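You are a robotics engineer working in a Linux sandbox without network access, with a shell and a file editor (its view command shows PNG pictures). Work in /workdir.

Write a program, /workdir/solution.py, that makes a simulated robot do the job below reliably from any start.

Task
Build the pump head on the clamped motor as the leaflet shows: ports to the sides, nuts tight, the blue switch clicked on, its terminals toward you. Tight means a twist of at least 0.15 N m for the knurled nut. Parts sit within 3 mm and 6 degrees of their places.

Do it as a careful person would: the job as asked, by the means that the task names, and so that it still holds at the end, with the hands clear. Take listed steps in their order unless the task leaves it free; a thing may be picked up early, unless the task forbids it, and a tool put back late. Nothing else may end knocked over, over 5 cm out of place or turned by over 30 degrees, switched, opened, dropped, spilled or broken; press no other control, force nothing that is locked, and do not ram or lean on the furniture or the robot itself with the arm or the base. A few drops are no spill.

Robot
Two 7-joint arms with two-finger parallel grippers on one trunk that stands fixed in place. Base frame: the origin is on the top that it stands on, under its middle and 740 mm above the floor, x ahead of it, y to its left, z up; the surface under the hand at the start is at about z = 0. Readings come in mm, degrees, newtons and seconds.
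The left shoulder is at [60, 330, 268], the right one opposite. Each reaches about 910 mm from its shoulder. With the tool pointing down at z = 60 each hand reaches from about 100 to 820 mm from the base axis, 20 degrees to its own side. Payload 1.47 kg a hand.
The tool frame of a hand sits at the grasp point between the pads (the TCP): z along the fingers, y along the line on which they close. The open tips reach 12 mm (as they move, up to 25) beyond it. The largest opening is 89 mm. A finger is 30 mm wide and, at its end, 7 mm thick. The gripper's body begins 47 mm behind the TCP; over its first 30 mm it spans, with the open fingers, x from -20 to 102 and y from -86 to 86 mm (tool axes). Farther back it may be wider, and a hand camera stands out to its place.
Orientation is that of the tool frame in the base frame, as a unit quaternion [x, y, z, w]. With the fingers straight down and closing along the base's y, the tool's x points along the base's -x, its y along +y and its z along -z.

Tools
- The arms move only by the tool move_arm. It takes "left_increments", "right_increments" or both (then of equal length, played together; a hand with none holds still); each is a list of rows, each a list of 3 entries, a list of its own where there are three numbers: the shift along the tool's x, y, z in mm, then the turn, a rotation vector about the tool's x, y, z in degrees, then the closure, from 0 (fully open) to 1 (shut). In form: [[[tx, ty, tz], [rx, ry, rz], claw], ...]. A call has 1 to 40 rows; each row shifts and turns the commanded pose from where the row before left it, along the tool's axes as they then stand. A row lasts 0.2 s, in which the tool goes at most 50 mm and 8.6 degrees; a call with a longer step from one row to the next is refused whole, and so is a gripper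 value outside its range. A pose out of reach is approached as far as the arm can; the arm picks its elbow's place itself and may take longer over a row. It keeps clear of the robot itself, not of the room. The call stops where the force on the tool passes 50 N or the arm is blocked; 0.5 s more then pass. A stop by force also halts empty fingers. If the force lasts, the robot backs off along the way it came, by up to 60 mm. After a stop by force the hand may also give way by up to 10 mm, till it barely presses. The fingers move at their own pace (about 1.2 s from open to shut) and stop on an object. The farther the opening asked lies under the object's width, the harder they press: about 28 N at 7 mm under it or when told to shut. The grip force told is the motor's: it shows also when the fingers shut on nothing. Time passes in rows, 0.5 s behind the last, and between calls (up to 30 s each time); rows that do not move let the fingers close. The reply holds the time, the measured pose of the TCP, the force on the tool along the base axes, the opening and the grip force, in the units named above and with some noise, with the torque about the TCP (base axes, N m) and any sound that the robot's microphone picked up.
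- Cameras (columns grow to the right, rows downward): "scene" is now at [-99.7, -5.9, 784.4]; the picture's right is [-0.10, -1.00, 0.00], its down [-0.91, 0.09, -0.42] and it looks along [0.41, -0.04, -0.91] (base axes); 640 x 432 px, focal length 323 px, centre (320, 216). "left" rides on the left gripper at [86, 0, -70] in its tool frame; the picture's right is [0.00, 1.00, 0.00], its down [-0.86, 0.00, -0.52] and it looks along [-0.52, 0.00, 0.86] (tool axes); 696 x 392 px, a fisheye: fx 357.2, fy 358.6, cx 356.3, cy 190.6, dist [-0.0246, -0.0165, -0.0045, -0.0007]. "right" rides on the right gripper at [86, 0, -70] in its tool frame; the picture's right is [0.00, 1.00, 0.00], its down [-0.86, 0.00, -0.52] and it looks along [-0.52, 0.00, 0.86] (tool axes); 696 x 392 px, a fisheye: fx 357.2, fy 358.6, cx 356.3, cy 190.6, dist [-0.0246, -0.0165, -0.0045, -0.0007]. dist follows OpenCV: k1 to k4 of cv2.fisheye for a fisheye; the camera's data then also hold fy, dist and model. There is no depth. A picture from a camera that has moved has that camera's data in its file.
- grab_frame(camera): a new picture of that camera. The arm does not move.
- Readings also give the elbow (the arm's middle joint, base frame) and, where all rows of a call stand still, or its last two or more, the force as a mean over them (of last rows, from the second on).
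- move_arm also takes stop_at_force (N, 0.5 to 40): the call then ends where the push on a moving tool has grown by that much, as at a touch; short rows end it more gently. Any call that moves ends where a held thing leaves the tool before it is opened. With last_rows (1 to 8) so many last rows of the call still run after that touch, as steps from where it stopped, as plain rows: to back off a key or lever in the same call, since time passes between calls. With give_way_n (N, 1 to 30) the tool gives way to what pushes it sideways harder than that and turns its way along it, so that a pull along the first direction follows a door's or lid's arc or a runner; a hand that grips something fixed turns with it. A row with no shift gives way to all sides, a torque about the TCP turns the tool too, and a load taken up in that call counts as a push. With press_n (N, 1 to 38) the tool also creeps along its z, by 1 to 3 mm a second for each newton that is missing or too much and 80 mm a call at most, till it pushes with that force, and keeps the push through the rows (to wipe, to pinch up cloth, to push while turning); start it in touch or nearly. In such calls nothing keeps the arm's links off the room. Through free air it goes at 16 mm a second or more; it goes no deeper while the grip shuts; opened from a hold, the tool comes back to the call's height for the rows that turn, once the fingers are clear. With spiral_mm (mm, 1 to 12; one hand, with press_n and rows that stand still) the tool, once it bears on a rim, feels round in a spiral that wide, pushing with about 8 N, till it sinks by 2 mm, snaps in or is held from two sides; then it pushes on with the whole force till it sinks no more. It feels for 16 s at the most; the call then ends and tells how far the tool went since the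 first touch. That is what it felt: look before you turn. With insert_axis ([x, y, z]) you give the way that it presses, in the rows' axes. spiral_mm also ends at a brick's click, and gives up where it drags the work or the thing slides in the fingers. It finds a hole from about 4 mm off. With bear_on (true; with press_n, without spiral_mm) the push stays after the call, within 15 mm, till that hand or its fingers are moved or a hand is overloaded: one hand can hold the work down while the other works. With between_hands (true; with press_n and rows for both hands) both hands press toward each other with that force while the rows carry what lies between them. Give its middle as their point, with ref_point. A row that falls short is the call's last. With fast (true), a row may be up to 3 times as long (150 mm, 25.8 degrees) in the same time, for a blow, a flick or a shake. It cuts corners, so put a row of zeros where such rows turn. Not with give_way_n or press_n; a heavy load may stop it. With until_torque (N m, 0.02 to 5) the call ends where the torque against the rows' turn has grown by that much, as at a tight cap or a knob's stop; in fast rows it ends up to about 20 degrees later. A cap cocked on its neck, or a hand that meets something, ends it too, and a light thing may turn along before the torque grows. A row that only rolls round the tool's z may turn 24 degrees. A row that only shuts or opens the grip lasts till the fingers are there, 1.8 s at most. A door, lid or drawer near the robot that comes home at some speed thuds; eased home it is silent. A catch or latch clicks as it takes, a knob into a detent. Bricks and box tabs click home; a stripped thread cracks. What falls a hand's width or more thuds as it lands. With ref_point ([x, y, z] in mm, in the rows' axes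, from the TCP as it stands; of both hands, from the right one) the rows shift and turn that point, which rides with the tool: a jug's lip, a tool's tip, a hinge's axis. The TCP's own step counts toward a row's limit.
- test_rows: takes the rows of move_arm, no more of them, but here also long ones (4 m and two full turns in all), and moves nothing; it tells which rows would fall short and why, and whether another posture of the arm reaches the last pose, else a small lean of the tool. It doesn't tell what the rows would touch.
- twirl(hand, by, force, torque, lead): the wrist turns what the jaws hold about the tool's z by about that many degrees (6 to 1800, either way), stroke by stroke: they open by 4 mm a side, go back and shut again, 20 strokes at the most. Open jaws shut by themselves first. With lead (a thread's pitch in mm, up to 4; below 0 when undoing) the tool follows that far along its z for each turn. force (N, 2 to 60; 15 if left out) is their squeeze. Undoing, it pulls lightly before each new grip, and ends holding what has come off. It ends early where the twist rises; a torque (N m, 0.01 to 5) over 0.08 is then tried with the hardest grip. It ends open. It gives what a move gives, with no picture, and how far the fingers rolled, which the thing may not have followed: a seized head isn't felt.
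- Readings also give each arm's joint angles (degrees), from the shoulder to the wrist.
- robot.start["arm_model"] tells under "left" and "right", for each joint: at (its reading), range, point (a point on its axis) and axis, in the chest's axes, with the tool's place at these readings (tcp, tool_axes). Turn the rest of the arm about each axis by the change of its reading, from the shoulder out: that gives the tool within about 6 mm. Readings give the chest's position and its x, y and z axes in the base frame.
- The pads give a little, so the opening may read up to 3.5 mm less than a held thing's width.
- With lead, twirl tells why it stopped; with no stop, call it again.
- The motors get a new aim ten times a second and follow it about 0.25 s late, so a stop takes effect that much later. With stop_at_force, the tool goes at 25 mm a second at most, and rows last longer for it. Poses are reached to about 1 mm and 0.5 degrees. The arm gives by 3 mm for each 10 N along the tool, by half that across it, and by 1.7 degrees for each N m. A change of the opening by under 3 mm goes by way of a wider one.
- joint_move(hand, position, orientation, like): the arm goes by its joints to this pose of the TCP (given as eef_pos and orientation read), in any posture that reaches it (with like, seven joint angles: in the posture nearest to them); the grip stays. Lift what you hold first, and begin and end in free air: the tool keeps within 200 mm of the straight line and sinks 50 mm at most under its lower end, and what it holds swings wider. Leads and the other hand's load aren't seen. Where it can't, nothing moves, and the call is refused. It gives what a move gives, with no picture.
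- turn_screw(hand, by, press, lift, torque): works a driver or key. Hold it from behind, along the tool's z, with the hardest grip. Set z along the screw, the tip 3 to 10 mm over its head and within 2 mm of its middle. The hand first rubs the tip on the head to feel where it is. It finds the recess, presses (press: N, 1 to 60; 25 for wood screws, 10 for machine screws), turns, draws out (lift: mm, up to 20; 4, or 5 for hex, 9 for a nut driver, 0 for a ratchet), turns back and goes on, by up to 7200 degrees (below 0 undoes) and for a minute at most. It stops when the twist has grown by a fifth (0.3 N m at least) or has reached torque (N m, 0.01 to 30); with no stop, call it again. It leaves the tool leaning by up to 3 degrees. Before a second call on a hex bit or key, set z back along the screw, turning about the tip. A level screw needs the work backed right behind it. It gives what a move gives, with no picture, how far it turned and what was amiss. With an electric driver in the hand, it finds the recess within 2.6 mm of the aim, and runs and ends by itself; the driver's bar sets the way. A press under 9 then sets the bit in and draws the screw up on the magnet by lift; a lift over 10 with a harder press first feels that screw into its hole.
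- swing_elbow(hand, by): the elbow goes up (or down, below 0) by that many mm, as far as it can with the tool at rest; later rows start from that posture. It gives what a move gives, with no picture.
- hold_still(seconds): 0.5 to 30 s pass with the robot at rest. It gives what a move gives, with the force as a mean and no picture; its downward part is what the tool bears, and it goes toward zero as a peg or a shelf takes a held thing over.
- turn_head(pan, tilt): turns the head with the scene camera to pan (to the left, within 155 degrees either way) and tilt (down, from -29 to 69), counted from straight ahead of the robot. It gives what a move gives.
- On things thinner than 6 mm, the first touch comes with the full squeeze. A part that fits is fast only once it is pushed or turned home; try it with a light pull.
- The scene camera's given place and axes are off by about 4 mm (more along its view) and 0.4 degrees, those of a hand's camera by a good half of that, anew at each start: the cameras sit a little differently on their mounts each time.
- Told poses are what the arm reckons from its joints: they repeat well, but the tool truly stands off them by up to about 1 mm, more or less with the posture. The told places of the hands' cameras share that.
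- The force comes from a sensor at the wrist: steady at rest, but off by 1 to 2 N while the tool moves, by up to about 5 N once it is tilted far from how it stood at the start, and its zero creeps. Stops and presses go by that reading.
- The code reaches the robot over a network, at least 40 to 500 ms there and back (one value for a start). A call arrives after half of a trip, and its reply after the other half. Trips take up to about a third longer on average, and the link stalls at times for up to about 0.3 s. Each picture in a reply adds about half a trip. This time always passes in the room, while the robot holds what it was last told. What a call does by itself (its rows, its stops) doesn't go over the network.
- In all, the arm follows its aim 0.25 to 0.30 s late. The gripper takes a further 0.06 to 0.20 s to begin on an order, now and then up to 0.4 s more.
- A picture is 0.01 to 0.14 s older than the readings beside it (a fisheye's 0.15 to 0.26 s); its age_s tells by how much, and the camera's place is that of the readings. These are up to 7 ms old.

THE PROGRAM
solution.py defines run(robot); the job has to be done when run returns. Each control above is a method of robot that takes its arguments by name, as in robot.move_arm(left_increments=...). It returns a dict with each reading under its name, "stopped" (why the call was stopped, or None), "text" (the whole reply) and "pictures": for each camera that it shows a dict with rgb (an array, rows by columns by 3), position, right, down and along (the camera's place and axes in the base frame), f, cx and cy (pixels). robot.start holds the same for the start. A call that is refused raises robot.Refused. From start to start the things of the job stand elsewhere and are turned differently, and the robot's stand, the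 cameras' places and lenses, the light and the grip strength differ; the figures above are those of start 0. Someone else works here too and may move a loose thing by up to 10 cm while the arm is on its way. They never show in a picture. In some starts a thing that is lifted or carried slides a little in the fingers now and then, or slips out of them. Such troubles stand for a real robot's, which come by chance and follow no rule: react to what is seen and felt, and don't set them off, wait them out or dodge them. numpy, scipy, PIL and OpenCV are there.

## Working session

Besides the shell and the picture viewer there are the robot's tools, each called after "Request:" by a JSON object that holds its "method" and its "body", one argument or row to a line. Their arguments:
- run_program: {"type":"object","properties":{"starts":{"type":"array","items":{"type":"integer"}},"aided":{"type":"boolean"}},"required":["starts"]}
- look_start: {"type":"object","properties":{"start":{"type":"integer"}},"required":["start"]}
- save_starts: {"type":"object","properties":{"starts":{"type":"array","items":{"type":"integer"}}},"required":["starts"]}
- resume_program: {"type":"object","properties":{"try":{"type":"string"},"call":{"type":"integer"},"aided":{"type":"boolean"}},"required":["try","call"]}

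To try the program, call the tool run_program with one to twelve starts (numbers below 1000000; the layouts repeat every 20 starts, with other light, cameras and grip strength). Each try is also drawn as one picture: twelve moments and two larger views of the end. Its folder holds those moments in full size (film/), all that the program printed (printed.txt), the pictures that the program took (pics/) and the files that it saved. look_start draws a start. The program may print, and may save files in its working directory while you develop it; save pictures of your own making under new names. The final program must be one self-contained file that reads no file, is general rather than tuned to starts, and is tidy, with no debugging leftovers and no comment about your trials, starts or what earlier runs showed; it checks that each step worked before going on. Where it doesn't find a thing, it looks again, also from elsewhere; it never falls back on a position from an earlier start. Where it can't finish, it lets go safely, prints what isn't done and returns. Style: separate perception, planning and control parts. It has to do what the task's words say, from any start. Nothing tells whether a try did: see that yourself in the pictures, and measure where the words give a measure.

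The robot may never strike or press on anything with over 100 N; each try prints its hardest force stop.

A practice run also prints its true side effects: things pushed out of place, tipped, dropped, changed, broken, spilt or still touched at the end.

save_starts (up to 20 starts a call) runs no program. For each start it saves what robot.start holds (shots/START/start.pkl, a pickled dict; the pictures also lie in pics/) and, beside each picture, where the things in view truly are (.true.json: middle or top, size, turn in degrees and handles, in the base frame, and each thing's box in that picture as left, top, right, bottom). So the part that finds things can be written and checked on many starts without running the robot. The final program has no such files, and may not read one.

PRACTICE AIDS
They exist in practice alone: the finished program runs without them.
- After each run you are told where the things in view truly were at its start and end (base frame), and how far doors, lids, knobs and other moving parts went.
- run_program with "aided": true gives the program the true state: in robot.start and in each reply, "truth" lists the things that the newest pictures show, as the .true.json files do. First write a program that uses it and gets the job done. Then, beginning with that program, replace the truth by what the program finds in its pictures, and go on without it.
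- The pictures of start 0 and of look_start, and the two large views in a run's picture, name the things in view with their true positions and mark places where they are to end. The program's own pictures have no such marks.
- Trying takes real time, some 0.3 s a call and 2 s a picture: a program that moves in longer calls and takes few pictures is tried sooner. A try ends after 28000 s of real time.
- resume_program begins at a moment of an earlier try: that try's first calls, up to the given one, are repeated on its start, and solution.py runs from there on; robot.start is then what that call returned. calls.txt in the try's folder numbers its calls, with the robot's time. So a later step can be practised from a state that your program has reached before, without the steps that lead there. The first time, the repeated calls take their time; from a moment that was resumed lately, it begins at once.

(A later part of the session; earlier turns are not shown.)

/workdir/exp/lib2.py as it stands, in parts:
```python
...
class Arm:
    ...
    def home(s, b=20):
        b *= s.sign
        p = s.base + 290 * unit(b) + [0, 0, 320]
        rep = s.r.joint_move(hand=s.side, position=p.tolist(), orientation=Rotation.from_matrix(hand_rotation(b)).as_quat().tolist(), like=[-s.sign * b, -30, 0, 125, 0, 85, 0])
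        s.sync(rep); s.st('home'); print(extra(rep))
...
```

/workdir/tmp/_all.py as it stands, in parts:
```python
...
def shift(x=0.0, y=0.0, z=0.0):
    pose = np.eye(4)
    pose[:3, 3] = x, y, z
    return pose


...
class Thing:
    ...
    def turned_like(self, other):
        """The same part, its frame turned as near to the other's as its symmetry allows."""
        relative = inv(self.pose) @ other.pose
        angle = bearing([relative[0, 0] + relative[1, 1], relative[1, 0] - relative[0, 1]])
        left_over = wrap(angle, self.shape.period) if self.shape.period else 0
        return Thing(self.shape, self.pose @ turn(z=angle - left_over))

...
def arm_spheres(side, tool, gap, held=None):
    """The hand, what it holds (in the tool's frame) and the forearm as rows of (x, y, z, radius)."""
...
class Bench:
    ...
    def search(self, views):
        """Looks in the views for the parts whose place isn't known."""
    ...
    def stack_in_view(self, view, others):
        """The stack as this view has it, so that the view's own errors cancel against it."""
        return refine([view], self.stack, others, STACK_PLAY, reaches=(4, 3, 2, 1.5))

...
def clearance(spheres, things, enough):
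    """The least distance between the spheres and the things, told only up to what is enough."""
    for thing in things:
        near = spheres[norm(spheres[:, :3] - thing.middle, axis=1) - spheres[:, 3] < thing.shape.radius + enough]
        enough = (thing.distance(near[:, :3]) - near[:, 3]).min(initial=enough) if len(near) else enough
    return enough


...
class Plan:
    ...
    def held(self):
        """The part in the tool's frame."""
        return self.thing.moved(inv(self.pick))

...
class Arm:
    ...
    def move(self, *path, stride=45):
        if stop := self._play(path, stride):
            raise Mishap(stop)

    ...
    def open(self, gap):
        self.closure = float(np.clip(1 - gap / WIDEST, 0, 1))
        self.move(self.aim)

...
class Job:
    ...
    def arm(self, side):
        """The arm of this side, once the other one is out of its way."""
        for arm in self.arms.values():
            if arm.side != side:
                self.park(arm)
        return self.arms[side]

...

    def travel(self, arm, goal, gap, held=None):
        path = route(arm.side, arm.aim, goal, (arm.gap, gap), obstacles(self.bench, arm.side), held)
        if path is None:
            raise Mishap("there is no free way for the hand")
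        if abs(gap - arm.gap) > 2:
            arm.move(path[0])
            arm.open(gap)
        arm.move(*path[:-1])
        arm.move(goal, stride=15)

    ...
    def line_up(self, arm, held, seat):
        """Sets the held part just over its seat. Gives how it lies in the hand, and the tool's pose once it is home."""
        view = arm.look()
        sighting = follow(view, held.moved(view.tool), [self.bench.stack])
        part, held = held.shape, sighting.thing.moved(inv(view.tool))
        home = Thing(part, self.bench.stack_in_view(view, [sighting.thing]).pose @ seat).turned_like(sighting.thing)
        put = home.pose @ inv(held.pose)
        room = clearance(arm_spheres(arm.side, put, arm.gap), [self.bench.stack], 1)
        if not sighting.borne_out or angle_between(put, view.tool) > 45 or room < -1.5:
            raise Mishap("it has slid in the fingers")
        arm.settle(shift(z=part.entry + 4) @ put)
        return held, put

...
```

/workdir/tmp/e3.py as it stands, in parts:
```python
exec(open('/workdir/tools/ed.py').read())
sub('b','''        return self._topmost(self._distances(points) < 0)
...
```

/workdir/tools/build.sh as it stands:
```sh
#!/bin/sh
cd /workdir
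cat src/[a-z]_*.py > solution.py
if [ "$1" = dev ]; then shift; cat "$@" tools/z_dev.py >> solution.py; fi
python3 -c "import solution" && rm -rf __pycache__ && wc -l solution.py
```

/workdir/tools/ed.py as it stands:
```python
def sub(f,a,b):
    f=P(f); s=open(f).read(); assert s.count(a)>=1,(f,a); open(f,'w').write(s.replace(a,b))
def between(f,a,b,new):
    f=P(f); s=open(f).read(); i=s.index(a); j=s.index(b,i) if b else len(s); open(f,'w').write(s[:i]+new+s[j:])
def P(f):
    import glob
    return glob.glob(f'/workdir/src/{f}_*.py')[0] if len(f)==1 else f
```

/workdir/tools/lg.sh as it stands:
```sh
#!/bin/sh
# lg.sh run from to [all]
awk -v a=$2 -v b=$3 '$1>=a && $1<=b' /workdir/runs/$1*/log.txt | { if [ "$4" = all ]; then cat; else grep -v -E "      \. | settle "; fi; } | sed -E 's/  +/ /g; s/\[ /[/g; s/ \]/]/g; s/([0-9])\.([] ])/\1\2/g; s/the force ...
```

```bash
cd /workdir; cat > tmp/e4.py <<'EOF'
exec(open('/workdir/tools/ed.py').read())
sub('h','''        home = Thing(part, self.bench.stack_in_view(view, [sighting.thing]).pose @ seat).turned_like(sighting.thing)
        put = home.pose @ inv(held.pose)
        room = clearance(arm_spheres(arm.side, put, arm.gap), [self.bench.stack], 1)
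''','''        stack = self.bench.stack_in_view(view, [sighting.thing])
        put = Thing(part, stack.pose @ seat).turned_like(sighting.thing).pose @ inv(held.pose)
        room = clearance(arm_spheres(arm.side, shift(z=part.loose_at) @ put, arm.gap), [stack], 1)
''')
sub('h','''    def travel(self, arm, goal, gap, held=None):
''','''    def travel(self, arm, goal, gap, held=None):
        """Goes over all things to the goal; slower with a part, which would be flung far if it came loose."""
''')
sub('h','        arm.move(*path[:-1])\n','        arm.move(*path[:-1], stride=25 if held else 45)\n')
EOF
python3 tmp/e4.py; ls tmp/*.png pics | head -40 | tr '\n' ' '
```

```text
tmp/a.png tmp/b108.png tmp/b117.png tmp/b131.png tmp/leaf.png tmp/m0.png tmp/m12.png tmp/m16.png tmp/m4.png tmp/m8.png  pics: 
```

View /workdir/tmp/leaf.png

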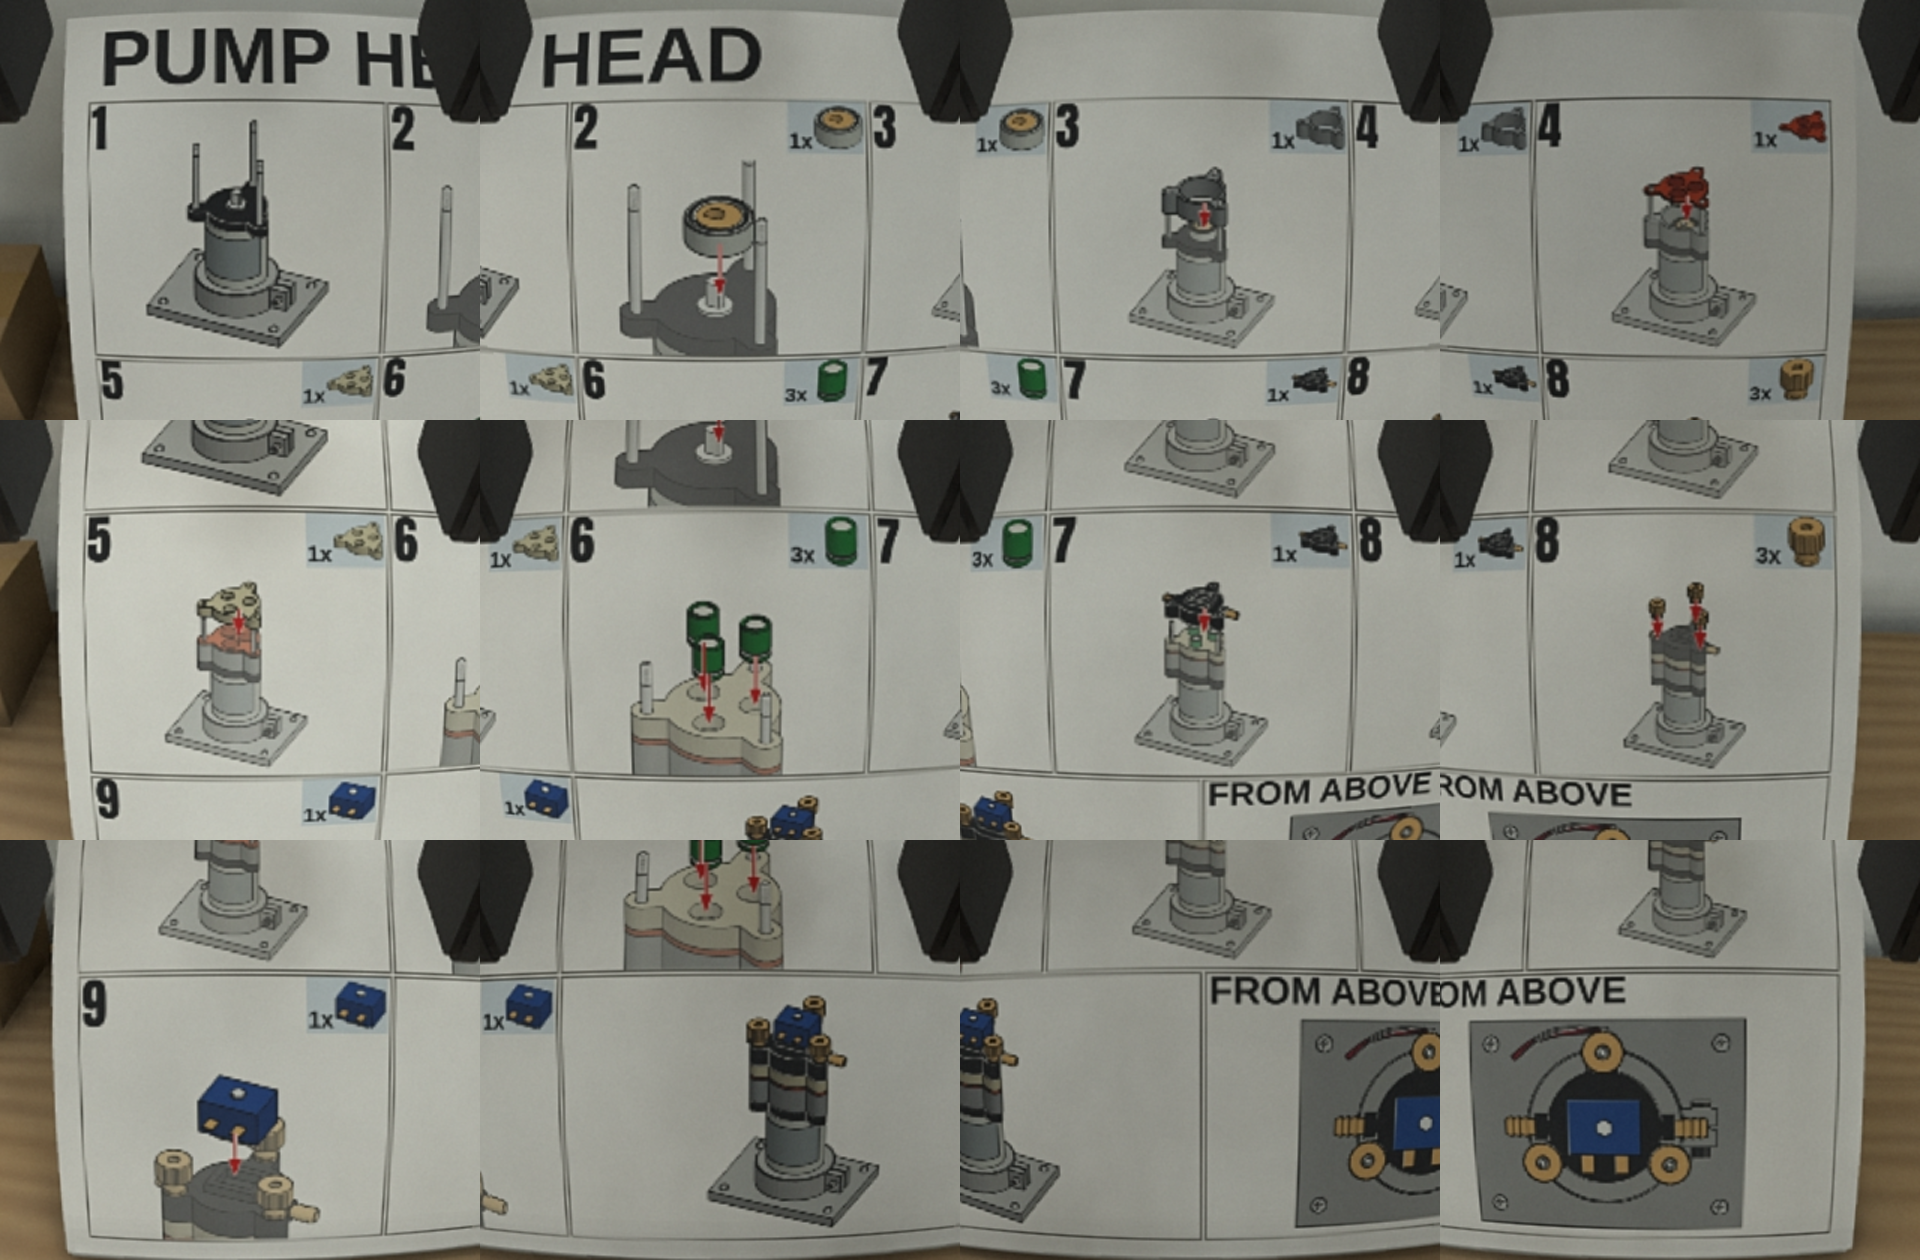

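```bash
cd /workdir; tools/build.sh dev; rm -rf tmp/src_027; cp -r src tmp/src_027; df -h /workdir | tail -1; du -sh runs
```

```text
1872 solution.py
/dev/vda        252G  3.8G   78G   5% /
2.3G	runs
```

Request:
{"method": "run_program", "body": {
  "starts": [53,62,63,67,68,70,71,72,76,78],
  "aided": true
}}

```text
start 53: the program ran to its end; ended at 1344 s after 605 calls; force stops 0; side effects: none; picture: runs/027_start53/film.png
truly, at the start (base frame, mm): cam bearing middle [310.0, 144.0, 6.0], turned 81.0 degrees; drive housing middle [108.0, 187.0, 12.0], turned -166.0 degrees; pump diaphragm middle [230.0, 184.0, 6.0], turned -107.0 degrees; valve plate middle [477.0, 199.0, 6.0], turned 5.0 degrees; check valve middle [298.0, -406.0, 9.0], turned 115.0 degrees; check valve middle [411.0, -118.0, 9.0], turned 123.0 degrees; check valve middle [241.0, -314.0, 9.0], turned 38.0 degrees; head cover middle [180.0, -76.0, 12.0], turned -51.0 degrees; knurled nut middle [336.0, -408.0, 11.0], turned 9.0 degrees; knurled nut middle [414.0, 1.0, 11.0], turned 136.0 degrees; knurled nut middle [158.0, -359.0, 11.0], turned 31.0 degrees; pressure switch middle [343.0, -153.0, 13.0], turned 56.0 degrees; leaflet middle [599.0, -87.0, 133.0], turned -87.0 degrees
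truly, at the end (base frame, mm): drive housing middle [296.0, -7.0, 116.0], turned 150.0 degrees; pump diaphragm middle [308.0, 1.0, 125.0], turned -90.0 degrees; valve plate middle [297.0, 7.0, 137.0], turned 30.0 degrees; check valve middle [308.0, -12.0, 144.0], turned -154.0 degrees; check valve middle [286.0, 1.0, 144.0], turned 154.0 degrees; check valve middle [308.0, 13.0, 144.0], turned 26.0 degrees; head cover middle [308.0, 0.0, 155.0], turned -90.0 degrees; knurled nut middle [282.0, 30.0, 171.0], turned 50.0 degrees; knurled nut middle [335.0, 0.0, 171.0], turned 142.0 degrees; knurled nut middle [283.0, -30.0, 171.0], turned 136.0 degrees; pressure switch middle [296.0, 0.0, 174.0], turned -90.0 degrees
The pump head is built.

start 62: the program ran to its end; ended at 1300 s after 544 calls; force stops 0; side effects: none; picture: runs/027_start62/film.png
truly, at the start (base frame, mm): cam bearing middle [203.0, 125.0, 6.0], turned -92.0 degrees; drive housing middle [279.0, 321.0, 12.0], turned -76.0 degrees; pump diaphragm middle [155.0, 470.0, 6.0], turned -122.0 degrees; valve plate middle [388.0, 314.0, 6.0], turned -5.0 degrees; check valve middle [402.0, -258.0, 9.0], turned 73.0 degrees; check valve middle [420.0, 119.0, 9.0], turned -144.0 degrees; check valve middle [401.0, -150.0, 9.0], turned -1.0 degrees; head cover middle [200.0, -9.0, 12.0], turned 102.0 degrees; knurled nut middle [149.0, -141.0, 11.0], turned 139.0 degrees; knurled nut middle [323.0, -173.0, 11.0], turned -39.0 degrees; knurled nut middle [414.0, -198.0, 11.0], turned 49.0 degrees; pressure switch middle [353.0, 46.0, 13.0], turned -67.0 degrees; leaflet middle [600.0, 114.0, 133.0], turned -104.0 degrees
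truly, at the end (base frame, mm): drive housing middle [308.0, 150.0, 116.0], turned -90.0 degrees; pump diaphragm middle [307.0, 150.0, 125.0], turned -90.0 degrees; valve plate middle [307.0, 150.0, 137.0], turned -90.0 degrees; head cover middle [307.0, 150.0, 155.0], turned -90.0 degrees; knurled nut middle [282.0, 180.0, 171.0], turned 140.0 degrees; knurled nut middle [335.0, 150.0, 171.0], turned -34.0 degrees; knurled nut middle [282.0, 120.0, 171.0], turned 35.0 degrees; pressure switch middle [295.0, 150.0, 174.0], turned -90.0 degrees
The pump head is built.

start 63: the program ran to its end; ended at 1277 s after 560 calls; force stops 0; side effects: none; picture: runs/027_start63/film.png
truly, at the start (base frame, mm): cam bearing middle [185.0, 308.0, 6.0], turned -179.0 degrees; drive housing middle [274.0, 82.0, 12.0], turned -99.0 degrees; pump diaphragm middle [408.0, 46.0, 6.0], turned -135.0 degrees; valve plate middle [368.0, 230.0, 6.0], turned -165.0 degrees; check valve middle [418.0, -141.0, 9.0], turned -48.0 degrees; check valve middle [491.0, -254.0, 9.0], turned 170.0 degrees; check valve middle [538.0, -364.0, 9.0], turned -135.0 degrees; head cover middle [228.0, -215.0, 12.0], turned -41.0 degrees; knurled nut middle [190.0, -382.0, 11.0], turned -61.0 degrees; knurled nut middle [200.0, -53.0, 11.0], turned 131.0 degrees; knurled nut middle [358.0, -208.0, 11.0], turned 15.0 degrees; pressure switch middle [389.0, -534.0, 13.0], turned 9.0 degrees; leaflet middle [595.0, 51.0, 133.0], turned -87.0 degrees
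truly, at the end (base frame, mm): drive housing middle [308.0, -50.0, 116.0], turned -90.0 degrees; pump diaphragm middle [308.0, -50.0, 125.0], turned -90.0 degrees; valve plate middle [297.0, -57.0, 137.0], turned 150.0 degrees; head cover middle [308.0, -50.0, 155.0], turned -90.0 degrees; knurled nut middle [283.0, -80.0, 171.0], turned 40.0 degrees; knurled nut middle [335.0, -50.0, 171.0], turned 96.0 degrees; knurled nut middle [283.0, -20.0, 171.0], turned 20.0 degrees; pressure switch middle [296.0, -50.0, 174.0], turned -90.0 degrees
The pump head is built.

start 67: the program ran to its end; ended at 1366 s after 558 calls; force stops 0; side effects: none; picture: runs/027_start67/film.png
truly, at the start (base frame, mm): cam bearing middle [407.0, 68.0, 6.0], turned -111.0 degrees; drive housing middle [170.0, 174.0, 12.0], turned 40.0 degrees; pump diaphragm middle [152.0, 61.0, 6.0], turned 158.0 degrees; valve plate middle [349.0, 187.0, 6.0], turned -63.0 degrees; check valve middle [256.0, -153.0, 9.0], turned -28.0 degrees; check valve middle [337.0, -243.0, 9.0], turned 0.0 degrees; check valve middle [376.0, -386.0, 9.0], turned 165.0 degrees; head cover middle [261.0, -246.0, 12.0], turned -113.0 degrees; knurled nut middle [374.0, -149.0, 11.0], turned 9.0 degrees; knurled nut middle [430.0, -389.0, 11.0], turned 28.0 degrees; knurled nut middle [160.0, -151.0, 11.0], turned -45.0 degrees; pressure switch middle [210.0, -522.0, 13.0], turned 88.0 degrees; leaflet middle [592.0, 71.0, 133.0], turned -104.0 degrees
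truly, at the end (base frame, mm): drive housing middle [296.0, -43.0, 116.0], turned 30.0 degrees; pump diaphragm middle [296.0, -57.0, 125.0], turned 150.0 degrees; valve plate middle [307.0, -50.0, 137.0], turned -90.0 degrees; head cover middle [308.0, -49.0, 155.0], turned -90.0 degrees; knurled nut middle [335.0, -50.0, 171.0], turned 59.0 degrees; knurled nut middle [283.0, -80.0, 171.0], turned 64.0 degrees; knurled nut middle [283.0, -20.0, 171.0], turned -58.0 degrees; pressure switch middle [296.0, -49.0, 174.0], turned -90.0 degrees
The pump head is built.

start 68: the program ran to its end; ended at 1565 s after 587 calls; force stops 0; side effects: none; picture: runs/027_start68/film.png
truly, at the start (base frame, mm): cam bearing middle [300.0, 28.0, 6.0], turned 70.0 degrees; drive housing middle [254.0, 301.0, 12.0], turned -67.0 degrees; pump diaphragm middle [247.0, 428.0, 6.0], turned -31.0 degrees; valve plate middle [67.0, 153.0, 6.0], turned -112.0 degrees; check valve middle [91.0, -123.0, 9.0], turned -2.0 degrees; check valve middle [348.0, 101.0, 9.0], turned -32.0 degrees; check valve middle [281.0, -134.0, 9.0], turned 42.0 degrees; head cover middle [118.0, 13.0, 12.0], turned 66.0 degrees; knurled nut middle [197.0, -38.0, 11.0], turned 163.0 degrees; knurled nut middle [216.0, -198.0, 11.0], turned 84.0 degrees; knurled nut middle [328.0, -98.0, 11.0], turned 154.0 degrees; pressure switch middle [422.0, -153.0, 13.0], turned 66.0 degrees; leaflet middle [561.0, 217.0, 133.0], turned -89.0 degrees
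truly, at the end (base frame, mm): drive housing middle [258.0, 150.0, 116.0], turned -90.0 degrees; pump diaphragm middle [258.0, 150.0, 125.0], turned -90.0 degrees; valve plate middle [258.0, 151.0, 137.0], turned -90.0 degrees; head cover middle [258.0, 150.0, 155.0], turned -90.0 degrees; knurled nut middle [285.0, 150.0, 171.0], turned -172.0 degrees; knurled nut middle [232.0, 120.0, 171.0], turned 86.0 degrees; knurled nut middle [232.0, 180.0, 171.0], turned 161.0 degrees; pressure switch middle [246.0, 150.0, 174.0], turned -90.0 degrees; leaflet middle [561.0, 217.0, 133.0], turned -89.0 degrees; check valves carton middle [650.0, -350.0, 30.0], turned -94.0 degrees
The pump head is built.

start 70: the program ran to its end; ended at 1465 s after 663 calls; force stops 0; side effects: none; picture: runs/027_start70/film.png
truly, at the start (base frame, mm): cam bearing middle [482.0, 101.0, 6.0], turned -153.0 degrees; drive housing middle [307.0, 24.0, 12.0], turned -38.0 degrees; pump diaphragm middle [226.0, 152.0, 6.0], turned -100.0 degrees; valve plate middle [325.0, 279.0, 6.0], turned -108.0 degrees; check valve middle [380.0, -96.0, 9.0], turned -118.0 degrees; check valve middle [389.0, -162.0, 9.0], turned 170.0 degrees; check valve middle [423.0, -139.0, 9.0], turned 166.0 degrees; head cover middle [185.0, -110.0, 12.0], turned 110.0 degrees; knurled nut middle [263.0, -561.0, 11.0], turned -154.0 degrees; knurled nut middle [400.0, -261.0, 11.0], turned 136.0 degrees; knurled nut middle [420.0, -571.0, 11.0], turned -43.0 degrees; pressure switch middle [151.0, -585.0, 13.0], turned 150.0 degrees; leaflet middle [564.0, -249.0, 133.0], turned -88.0 degrees
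truly, at the end (base frame, mm): drive housing middle [308.0, -150.0, 116.0], turned -90.0 degrees; pump diaphragm middle [308.0, -150.0, 125.0], turned -90.0 degrees; valve plate middle [296.0, -157.0, 137.0], turned 150.0 degrees; check valve middle [308.0, -163.0, 144.0], turned -119.0 degrees; check valve middle [285.0, -150.0, 144.0], turned -172.0 degrees; check valve middle [308.0, -138.0, 144.0], turned -178.0 degrees; head cover middle [308.0, -150.0, 155.0], turned -90.0 degrees; knurled nut middle [283.0, -120.0, 171.0], turned -93.0 degrees; knurled nut middle [335.0, -150.0, 171.0], turned -62.0 degrees; knurled nut middle [283.0, -180.0, 171.0], turned 129.0 degrees; pressure switch middle [295.0, -150.0, 174.0], turned -90.0 degrees; leaflet middle [564.0, -249.0, 133.0], turned -88.0 degrees
The pump head is built.

start 71: the program ran to its end; ended at 1590 s after 649 calls; force stops 0; side effects: none; picture: runs/027_start71/film.png
truly, at the start (base frame, mm): cam bearing middle [222.0, -88.0, 6.0], turned 108.0 degrees; drive housing middle [442.0, -57.0, 12.0], turned -83.0 degrees; pump diaphragm middle [205.0, 335.0, 6.0], turned 158.0 degrees; valve plate middle [116.0, 218.0, 6.0], turned 103.0 degrees; check valve middle [456.0, -280.0, 9.0], turned 12.0 degrees; check valve middle [365.0, -207.0, 9.0], turned 70.0 degrees; check valve middle [392.0, -277.0, 9.0], turned -31.0 degrees; head cover middle [334.0, 176.0, 12.0], turned 165.0 degrees; knurled nut middle [313.0, -76.0, 11.0], turned -79.0 degrees; knurled nut middle [363.0, -131.0, 11.0], turned 6.0 degrees; knurled nut middle [425.0, -341.0, 11.0], turned 160.0 degrees; pressure switch middle [198.0, 120.0, 13.0], turned -86.0 degrees; leaflet middle [600.0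, 38.0, 133.0], turned -91.0 degrees
truly, at the end (base frame, mm): drive housing middle [308.0, 50.0, 116.0], turned -90.0 degrees; pump diaphragm middle [297.0, 43.0, 125.0], turned 150.0 degrees; valve plate middle [296.0, 57.0, 137.0], turned 30.0 degrees; head cover middle [308.0, 50.0, 155.0], turned -90.0 degrees; knurled nut middle [282.0, 20.0, 171.0], turned -92.0 degrees; knurled nut middle [335.0, 50.0, 171.0], turned 11.0 degrees; knurled nut middle [282.0, 80.0, 171.0], turned -166.0 degrees; pressure switch middle [296.0, 50.0, 174.0], turned -90.0 degrees
The pump head is built.

start 72: the program ran to its end; ended at 1408 s after 573 calls; force stops 0; side effects: none; picture: runs/027_start72/film.png
truly, at the start (base frame, mm): cam bearing middle [219.0, 27.0, 6.0], turned 26.0 degrees; drive housing middle [270.0, 200.0, 12.0], turned 154.0 degrees; pump diaphragm middle [94.0, 178.0, 6.0], turned -12.0 degrees; valve plate middle [420.0, 251.0, 6.0], turned -87.0 degrees; check valve middle [203.0, -324.0, 9.0], turned -73.0 degrees; check valve middle [434.0, -164.0, 9.0], turned -114.0 degrees; check valve middle [483.0, -57.0, 9.0], turned -93.0 degrees; head cover middle [348.0, -70.0, 12.0], turned 86.0 degrees; knurled nut middle [294.0, -166.0, 11.0], turned -46.0 degrees; knurled nut middle [341.0, -174.0, 11.0], turned 64.0 degrees; knurled nut middle [316.0, -273.0, 11.0], turned 73.0 degrees; pressure switch middle [172.0, -54.0, 13.0], turned 19.0 degrees; leaflet middle [612.0, 63.0, 133.0], turned -90.0 degrees
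truly, at the end (base frame, mm): drive housing middle [296.0, 43.0, 116.0], turned 150.0 degrees; pump diaphragm middle [296.0, 43.0, 125.0], turned 150.0 degrees; valve plate middle [307.0, 51.0, 137.0], turned -90.0 degrees; check valve middle [307.0, 38.0, 144.0], turned -83.0 degrees; check valve middle [285.0, 51.0, 144.0], turned -62.0 degrees; head cover middle [307.0, 50.0, 155.0], turned -90.0 degrees; knurled nut middle [335.0, 50.0, 171.0], turned -39.0 degrees; knurled nut middle [282.0, 80.0, 171.0], turned 66.0 degrees; knurled nut middle [282.0, 20.0, 171.0], turned 79.0 degrees; pressure switch middle [295.0, 50.0, 174.0], turned -89.0 degrees
The pump head is built.

start 76: the program ran to its end; ended at 1503 s after 609 calls; force stops 0; side effects: none; picture: runs/027_start76/film.png
truly, at the start (base frame, mm): cam bearing middle [258.0, 189.0, 6.0], turned -161.0 degrees; drive housing middle [396.0, 50.0, 12.0], turned -48.0 degrees; pump diaphragm middle [130.0, 86.0, 6.0], turned 24.0 degrees; valve plate middle [207.0, 324.0, 6.0], turned 117.0 degrees; check valve middle [202.0, -68.0, 9.0], turned 126.0 degrees; check valve middle [259.0, -198.0, 9.0], turned -83.0 degrees; check valve middle [92.0, -184.0, 9.0], turned -30.0 degrees; head cover middle [548.0, -293.0, 12.0], turned -48.0 degrees; knurled nut middle [346.0, -219.0, 11.0], turned -139.0 degrees; knurled nut middle [143.0, -5.0, 11.0], turned -165.0 degrees; knurled nut middle [273.0, -118.0, 11.0], turned 148.0 degrees; pressure switch middle [351.0, -107.0, 13.0], turned -162.0 degrees; leaflet middle [579.0, 28.0, 133.0], turned -95.0 degrees
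truly, at the end (base frame, mm): drive housing middle [308.0, 50.0, 116.0], turned -90.0 degrees; pump diaphragm middle [297.0, 57.0, 125.0], turned 30.0 degrees; valve plate middle [296.0, 56.0, 137.0], turned 30.0 degrees; head cover middle [308.0, 50.0, 155.0], turned -90.0 degrees; knurled nut middle [282.0, 20.0, 171.0], turned -121.0 degrees; knurled nut middle [335.0, 50.0, 171.0], turned -170.0 degrees; knurled nut middle [282.0, 80.0, 171.0], turned 135.0 degrees; pressure switch middle [296.0, 50.0, 174.0], turned -89.0 degrees
The pump head is built.

start 78: the program ran to its end; ended at 1607 s after 657 calls; force stops 0; side effects: none; picture: runs/027_start78/film.png
truly, at the start (base frame, mm): cam bearing middle [424.0, 155.0, 6.0], turned -34.0 degrees; drive housing middle [338.0, 217.0, 12.0], turned -9.0 degrees; pump diaphragm middle [397.0, 311.0, 6.0], turned -176.0 degrees; valve plate middle [219.0, 196.0, 6.0], turned 95.0 degrees; check valve middle [183.0, 112.0, 9.0], turned -7.0 degrees; check valve middle [359.0, -351.0, 9.0], turned -142.0 degrees; check valve middle [382.0, 1.0, 9.0], turned 8.0 degrees; head cover middle [197.0, -430.0, 12.0], turned -90.0 degrees; knurled nut middle [492.0, -195.0, 11.0], turned -94.0 degrees; knurled nut middle [99.0, -225.0, 11.0], turned 7.0 degrees; knurled nut middle [278.0, -81.0, 11.0], turned -177.0 degrees; pressure switch middle [269.0, -213.0, 13.0], turned 56.0 degrees; leaflet middle [605.0, 59.0, 133.0], turned -99.0 degrees
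truly, at the end (base frame, mm): drive housing middle [308.0, 50.0, 116.0], turned -90.0 degrees; pump diaphragm middle [297.0, 43.0, 125.0], turned 150.0 degrees; valve plate middle [297.0, 57.0, 137.0], turned 30.0 degrees; head cover middle [308.0, 50.0, 155.0], turned -90.0 degrees; knurled nut middle [282.0, 80.0, 171.0], turned -84.0 degrees; knurled nut middle [282.0, 20.0, 171.0], turned -27.0 degrees; knurled nut middle [335.0, 50.0, 171.0], turned 172.0 degrees; pressure switch middle [296.0, 50.0, 174.0], turned -90.0 degrees
The pump head is built.
```

```bash
cd /workdir; grep -h twirl runs/027_start70/log.txt | tail -5 | cut -c1-420; cat > tools/audit.py <<'EOF'
import glob,re,sys
for f in sorted(glob.glob(f'/workdir/runs/{sys.argv[1]}*/log.txt')):
    L=open(f).read().split('\n'); out=[]; cur=''; heard=[]; mis=[]; part=''
    for l in L:
        if ' PLAN ' in l: part=l.split('PLAN ')[1].split(' [')[0].split()[-1]+('R' if 'REGRASP' in l else '')
        if ' twirl ' in l:
            t=float(l.split(' twirl ')[1].split()[2]); ok='torque asked for' in l
            cur+= ('S' if ok else '.') if t<0.13 else f" {t:.2f}"[2:]+('+' if ok else '-')
        if 'BUILT knurled' in l: out.append(re.sub(r'^\.+',lambda m:str(len(m[0])),cur)); cur=''
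        if m:=re.search(r'heard: ([a-z, ]+?)( stopped| the|$| left| right)',l): heard.append(f'{part}:{m[1]}')
        if 'MISHAP' in l: mis.append(l.split()[0]+' '+part+':'+re.sub(r'stopped in row \d+ \(\w+ hand\): |; the comm.*','',l.split('MISHAP ')[1])[:40])
    print(f.split('/')[3],'|'.join(out),heard); 
    if mis: print('     ',mis)
EOF
python3 tools/audit.py 027; python3 tools/audit.py 026 | grep start
```

```text
 618 1340.5       . twirl 220.0 15 0.12 0.8 r [283.2, -181.6, 196.6] F [-0.1, 0.1, 0.2] gap 30.8 q [ -2 -47  31 156  24  69  87]  fingers rolled: 220.0 strokes: 2
 620 1353.5       . twirl 220.0 15 0.12 0.8 r [283.2, -181.6, 196.5] F [-0.1, -0.5, 0.4] gap 30.8 q [ -2 -47  31 155  24  69  88]  fingers rolled: 220.0 strokes: 2
 622 1373.8       . twirl 220.0 15 0.12 0.8 r [283.4, -180.4, 197.0] F [-0.5, -0.3, 0.3] gap 29.6 q [ 19 -41  14 156  10  65  12]  fingers rolled: 175.0 strokes: 3 stopped: the twist at the wrist rose to the torque asked for
 624 1389.5       . twirl 90.0 15 0.2 0.8 r [282.7, -180.3, 196.8] F [-0.1, -0.4, 0.4] gap 30.4 q [ 43 -41  -8 156  -6  64 -81]  fingers rolled: 17.0 strokes: 2 stopped: the twist at the wrist rose to the torque asked for
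 626 1404.2       . twirl 90.0 15 0.22 0.8 r [282.5, -179.9, 197.4] F [-0.4, -0.4, 0.3] gap 30.8 q [ 41 -41  -6 156  -4  64 -74]  fingers rolled: 21.0 strokes: 2 stopped: the twist at the wrist rose to the torque asked for
027_start53 9S.20+.22+|9S.20+.22+|9S.20+.22+ ['switch:snap']
      ['237 plate:the held thing left the tool']
027_start62 9S.20+.22+|9S.20+.22+|9S.20+.22+ ['switch:snap']
027_start63 9S.20+.22+|9S.20+.22+|9S.20+.22+ ['switch:snap']
027_start67 9S.20+.22+|9S.20+.22+|9S.20+.22+ ['switch:snap']
      ['140 bearing:the fingers missed it']
027_start68 9S.20+.22+|9S.20+.22-|9S.20+.22+ ['switch:snap']
027_start70 10S.20+.22+|9S.20+.22+|9S.20+.22+ ['nut:thud', 'switch:snap']
      ['241 plate:it has slid in the fingers', '503 nut:the held thing left the tool', '529 nut:the held thing left the tool']
027_start71 9S.20+.22-|9S.20+.22+|9S.20+.22+ ['switch:snap', 'switch:pop', 'switch:snap']
027_start72 9S.20+.22+|9S.20+.22-|9S.20+.22+ ['switch:snap']
027_start76 9S.20+.22+|9S.20+.22-|9S.20+.22+ ['switch:snap']
      ['132 bearing:the held thing left the tool', '382 cover:the held thing left the tool']
027_start78 9S.20+.22+|9S.20+.22-|9S.20+.22- ['switch:snap']
      ['135 bearing:the fingers missed it', '484 nutR:the held thing left the tool', '513 nutR:the held thing left the tool']
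026_start39 9S.20-.22-.19+|9S.20+.22-|9S.20+.22- ['housing:thud', 'switch:snap']
026_start40 9S.20+.22-|9S.20+.22+|9S.20+.22+ ['switch:snap']
026_start41 9S.20+.22+|9S.20+.22-|9S.20+.22+ ['switch:snap']
026_start44 9S.20+.22+|9S.20+.22+|9S.20+.22+ ['switch:snap']
026_start45 9S.20+.22+|9S.20+.22+|9S.20+.22+ ['switch:snap']
026_start46 10S.20+.22-|9S.20+.22+|9S.20+.22+ ['switch:snap']
026_start49 9S.20+.22+|9S.20+.22+|9S.20+.22+ ['switch:snap']
026_start53 9S.20+.22+|9S.20+.22+ ['nut:thud']
026_start54 10S.20-.22-.19+|10S.20+.22-|9S.20+.22- ['switch:snap']
026_start55 10S.20+.22+|9S.20+.22+|9S.20+.22+ ['switch:snap']
```

```bash
cd /workdir; W=230 tools/lg.sh 027_start71 605 650 all | cut -c1-210 | tail -42; echo; W=200 tools/lg.sh 027_start70 228 243
```

```text
 617 1540.7 . mv 2 5 l [311.0, 49.3, 196.8] F [0.1, -4.1, 0.0] gap 34.5 row 2: TOUCH
 618 1542.5 . mv 4 15 l [311.0, 49.4, 196.7] F [0.1, -3.2, 0.1] gap 34.1 row 4: TOUCH
 619 1543.8 . mv 2 3 l [311.0, 49.4, 196.7] F [0.3, -3.6, 0.1] gap 34.1 row 2: TOUCH
 620 1545.4 . mv 4 10 l [311.0, 49.4, 196.7] F [0.2, -3.3, 0.0] gap 34.1 row 4: TOUCH
 620 1545.4 lower True left 1.1
 621 1546.9 . mv 1 l [310.6, 51.1, 196.7] F [-0.7, -0.4, -0.1] gap 40.0 
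 622 1548.8 . mv 5 l [310.5, 49.6, 261.6] F [-0.8, -0.1, 0.1] gap 40.0 
 623 1549.9 . mv 1 l [310.5, 49.6, 261.3] F [-0.8, -0.3, 0.0] gap 40.0 
 624 1549.9 stack d [-1.5 -1.7 -1] r [0 0 0.6] e 0.50
 624 1549.9 on_seat pressure switch d [0.9 -0.7 2.5] r [0.2 0.2 0.2] e 0.17 c 0.78 | TRUE [-0.3 -2 -0.9] yaw 0.0 tilt 0 z 161.0
 624 1549.9 found pressure switch [301.7 51.4 163.5] yaw -0.3 tilt 0.3 | TRUE [-1.3 -1.4 -3.4] yaw 0.0 tilt 0 z 161.0
 626 1549.9 PLAN pressure switch [301.8 51.3 177.4] tilt 0 left mount w 34 [376 -48 198 48 0 0] > [374 -48 196 47 -0 -0]
 627 1553.1 . mv 1 l [310.5, 49.6, 261.4] F [-0.8, -0.5, -0.1] gap 40.0 
 628 1554.3 . mv 1 l [310.5, 49.6, 261.3] F [-0.6, -0.5, -0.1] gap 48.0 
 629 1556.0 . mv 4 l [312.5, 51.4, 263.0] F [-0.9, -0.4, 0.0] gap 48.0 
 630 1557.1 . mv 1 l [312.5, 51.3, 262.9] F [-0.8, -0.4, 0.0] gap 48.0 
 631 1558.1 . mv 1 l [312.5, 51.3, 262.9] F [-0.8, -0.4, 0.0] gap 48.0 
 632 1558.1 stack d [-1.5 -1.8 -0.9] r [0 0 0.5] e 0.51
 632 1558.1 on_seat pressure switch d [1 -0.7 2.3] r [0.5 0.6 0.2] e 0.16 c 0.76 | TRUE [-0.3 -2 -0.9] yaw 0.0 tilt 0 z 161.0
 633 1560.6 . mv 2 l [312.6, 51.2, 262.8] F [-0.7, -0.3, 0.0] gap 48.0 
 634 1561.9 . mv 2 l [313.4, 50.0, 262.8] F [-0.6, -0.2, 0.0] gap 48.0 
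 634 1561.9 settle [0.7 -0.5 -0] [0.2 -0.3 -0.3]
 635 1567.2 . mv 22 6 l [312.4, 51.0, 196.4] F [-1.3, -0.1, -0.2] gap 48.0 
 636 1568.8 . mv 1 l [313.0, 49.9, 196.9] F [-0.4, -2.1, 0.4] gap 34.1 heard: pop
 637 1569.9 . mv 1 l [312.9, 49.9, 196.9] F [-0.5, -2.6, 0.7] gap 34.1 
 638 1569.9 follow pressure switch d [-1 -1.1 -0.5] r [-0.7 -0.1 0] e 0.56 c 0.87 0.89 n 89 yaw -0.3 | TRUE [-0.3 -0.2 -2.8] yaw 0.0 tilt 0 z 161.0
 639 1572.0 . mv 2 5 l [312.9, 49.5, 196.9] F [0.2, -4.1, 0.0] gap 34.1 heard: snap row 2: TOUCH
 640 1573.7 . mv 4 15 l [312.9, 49.5, 196.9] F [0.2, -4.0, 0.0] gap 34.1 row 4: TOUCH
 641 1575.0 . mv 2 3 l [312.9, 49.4, 196.9] F [-0.2, -1.7, 0.1] gap 34.1 row 2: TOUCH
 642 1576.6 . mv 4 10 l [312.9, 49.5, 196.9] F [0.4, -3.8, -0.1] gap 34.1 row 4: TOUCH
 642 1576.6 lower True left 1.3
 643 1578.0 . mv 1 l [312.6, 50.9, 196.9] F [-0.5, -0.1, -0.2] gap 40.0 
 644 1579.9 . mv 5 l [313.1, 50.3, 262.8] F [-0.5, -0.1, 0.2] gap 40.0 
 645 1580.9 . mv 1 l [313.1, 50.0, 262.4] F [-0.5, -0.4, 0.0] gap 40.0 
 646 1580.9 stack d [-1.4 -1.9 -1.1] r [0 0 0.7] e 0.51
 646 1580.9 on_seat pressure switch d [0.7 -0.6 1.9] r [0.4 -0.1 -0.1] e 0.21 c 0.76 | TRUE [-0.3 -2 -0.9] yaw 0.0 tilt 0 z 161.0
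 646 1580.9 found pressure switch [301.6 51.5 162.9] yaw -0.6 tilt 0.4 | TRUE [-1 -1.5 -2.8] yaw 0.0 tilt 0 z 161.0
 646 1580.9 BUILT pressure switch
 647 1587.8 . mv 17 l [332.6, 429.5, 318.8] F [-0.6, -0.2, 0.1] gap 40.0 
 648 1588.8 . mv 1 l [332.7, 429.4, 318.7] F [-0.5, -0.2, -0.2] gap 40.0 
 649 1590.2 . joint_move l [332.6, 429.6, 319.8] F [-0.7, -0.2, -0.3] gap 40.0 
 649 1590.2 END real 2524 cpu 129 MB 358

 230 377.1 identify valve plate [318.4 281.7 0] -> [317.6 281.4 0] yaw 102.2 tilt 0.0 e 0.65 c 0.79 0.78 | TRUE [-0 -0 0] yaw -18.0 tilt 0 z 0.0
 236 387.9 follow valve plate d [-0.6 -0.6 1.2] r [0 -0.2 -0] e 0.71 c 0.61 0.61 n 281 yaw 102.2 | TRUE [-0.4 0.6 -1.2] yaw -18.0 tilt 0 z 0.0
 241 399.5 follow valve plate d [-2 -0.3 -1.7] r [1.7 -1.6 -0.4] e 0.21 c 0.81 0.61 n 290 yaw -0.4 | TRUE [1.8 -0.1 -4.8] yaw -120.0 tilt 0 z 169.0
 241 399.5 stack d [0.3 0.7 0.2] r [0 0 0] e 0.56
 241 399.5 MISHAP it has slid in the fingers
```

```bash
cd /workdir; python3 - <<'EOF'
import glob,re,collections,numpy as np
H=collections.defaultdict(list)
for f in sorted(glob.glob('runs/02[367]*/log.txt')):
    for l in open(f):
        if m:=re.search(r'on_seat ([a-z ]+) d \[(.*?)\] r \[(.*?)\]',l):
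            H[m[1]].append([*map(float,m[2].split()),*map(float,m[3].split())])
for k,v in H.items():
    v=np.array(v); print(k,len(v),'z',np.percentile(v[:,2],[0,5,50,95,100]).round(1),'xy',np.percentile(np.hypot(v[:,0],v[:,1]),[50,95,100]).round(1),'tilt',np.hypot(v[:,3],v[:,4]).max().round(1))
EOF
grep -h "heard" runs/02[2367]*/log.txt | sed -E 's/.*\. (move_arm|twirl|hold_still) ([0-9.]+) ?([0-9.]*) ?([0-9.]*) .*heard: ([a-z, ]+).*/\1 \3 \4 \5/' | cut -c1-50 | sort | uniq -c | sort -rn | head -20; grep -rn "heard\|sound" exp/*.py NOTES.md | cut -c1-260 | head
```

```text
cam bearing 31 z [0.5 0.8 1.3 1.8 3.6] xy [0.4 0.8 0.9] tilt 2.5
drive housing 28 z [-0.9 -0.8 -0.2  1.6  1.7] xy [0.5 0.8 1. ] tilt 0.8
diaphragm 28 z [-0.7  0.   1.   1.3  1.3] xy [0.4 0.8 0.8] tilt 0.9
valve plate 28 z [-1.1 -0.5  1.2  1.5  1.7] xy [0.6 1.  1.8] tilt 0.6
check valve 84 z [-1.4 -1.3 -0.6  0.2  0.7] xy [0.1 0.4 0.6] tilt 3.0
head cover 28 z [-0.7 -0.5  0.4  1.4  1.7] xy [0.5 0.8 1. ] tilt 1.1
knurled nut 83 z [-2.  -1.2 -0.2  0.8  1.3] xy [0.4 0.6 0.8] tilt 2.8
pressure switch 31 z [0.  0.6 1.1 2.4 2.8] xy [0.7 1.1 1.2] tilt 1.3
     20 move_arm 5  snap stopped in row 
     17 move_arm 12 3 snap stopped in row 
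      3 move_arm   thud stopped in row 
      2 twirl 15 0.12 thud fingers rolled
      1 move_arm   pop
exp/n1.py:10:        _log('X', tag, 'twist %.0f' % to_polar('right', arm.pose)[3], r['right_eef_pos'], 'F', r['right_contact_force'], 'T', r['right_ft_torque'], 'grip', r['right_grasp_force'], r['right_finger_gap'], t and (t[0]['foot_top_z'][0], t[0]['yaw'], t
exp/n2.py:10:        _log('X', tag, 'twist %.0f' % to_polar('right', arm.pose)[3], r['right_eef_pos'], 'F', r['right_contact_force'], 'T', r['right_ft_torque'][2], 'grip', r['right_grasp_force'], r['right_finger_gap'], t and (t[0]['foot_top_z'][0], t[0]['yaw']
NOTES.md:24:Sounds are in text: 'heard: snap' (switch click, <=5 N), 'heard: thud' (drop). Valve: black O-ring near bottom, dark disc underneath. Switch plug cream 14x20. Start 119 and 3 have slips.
```

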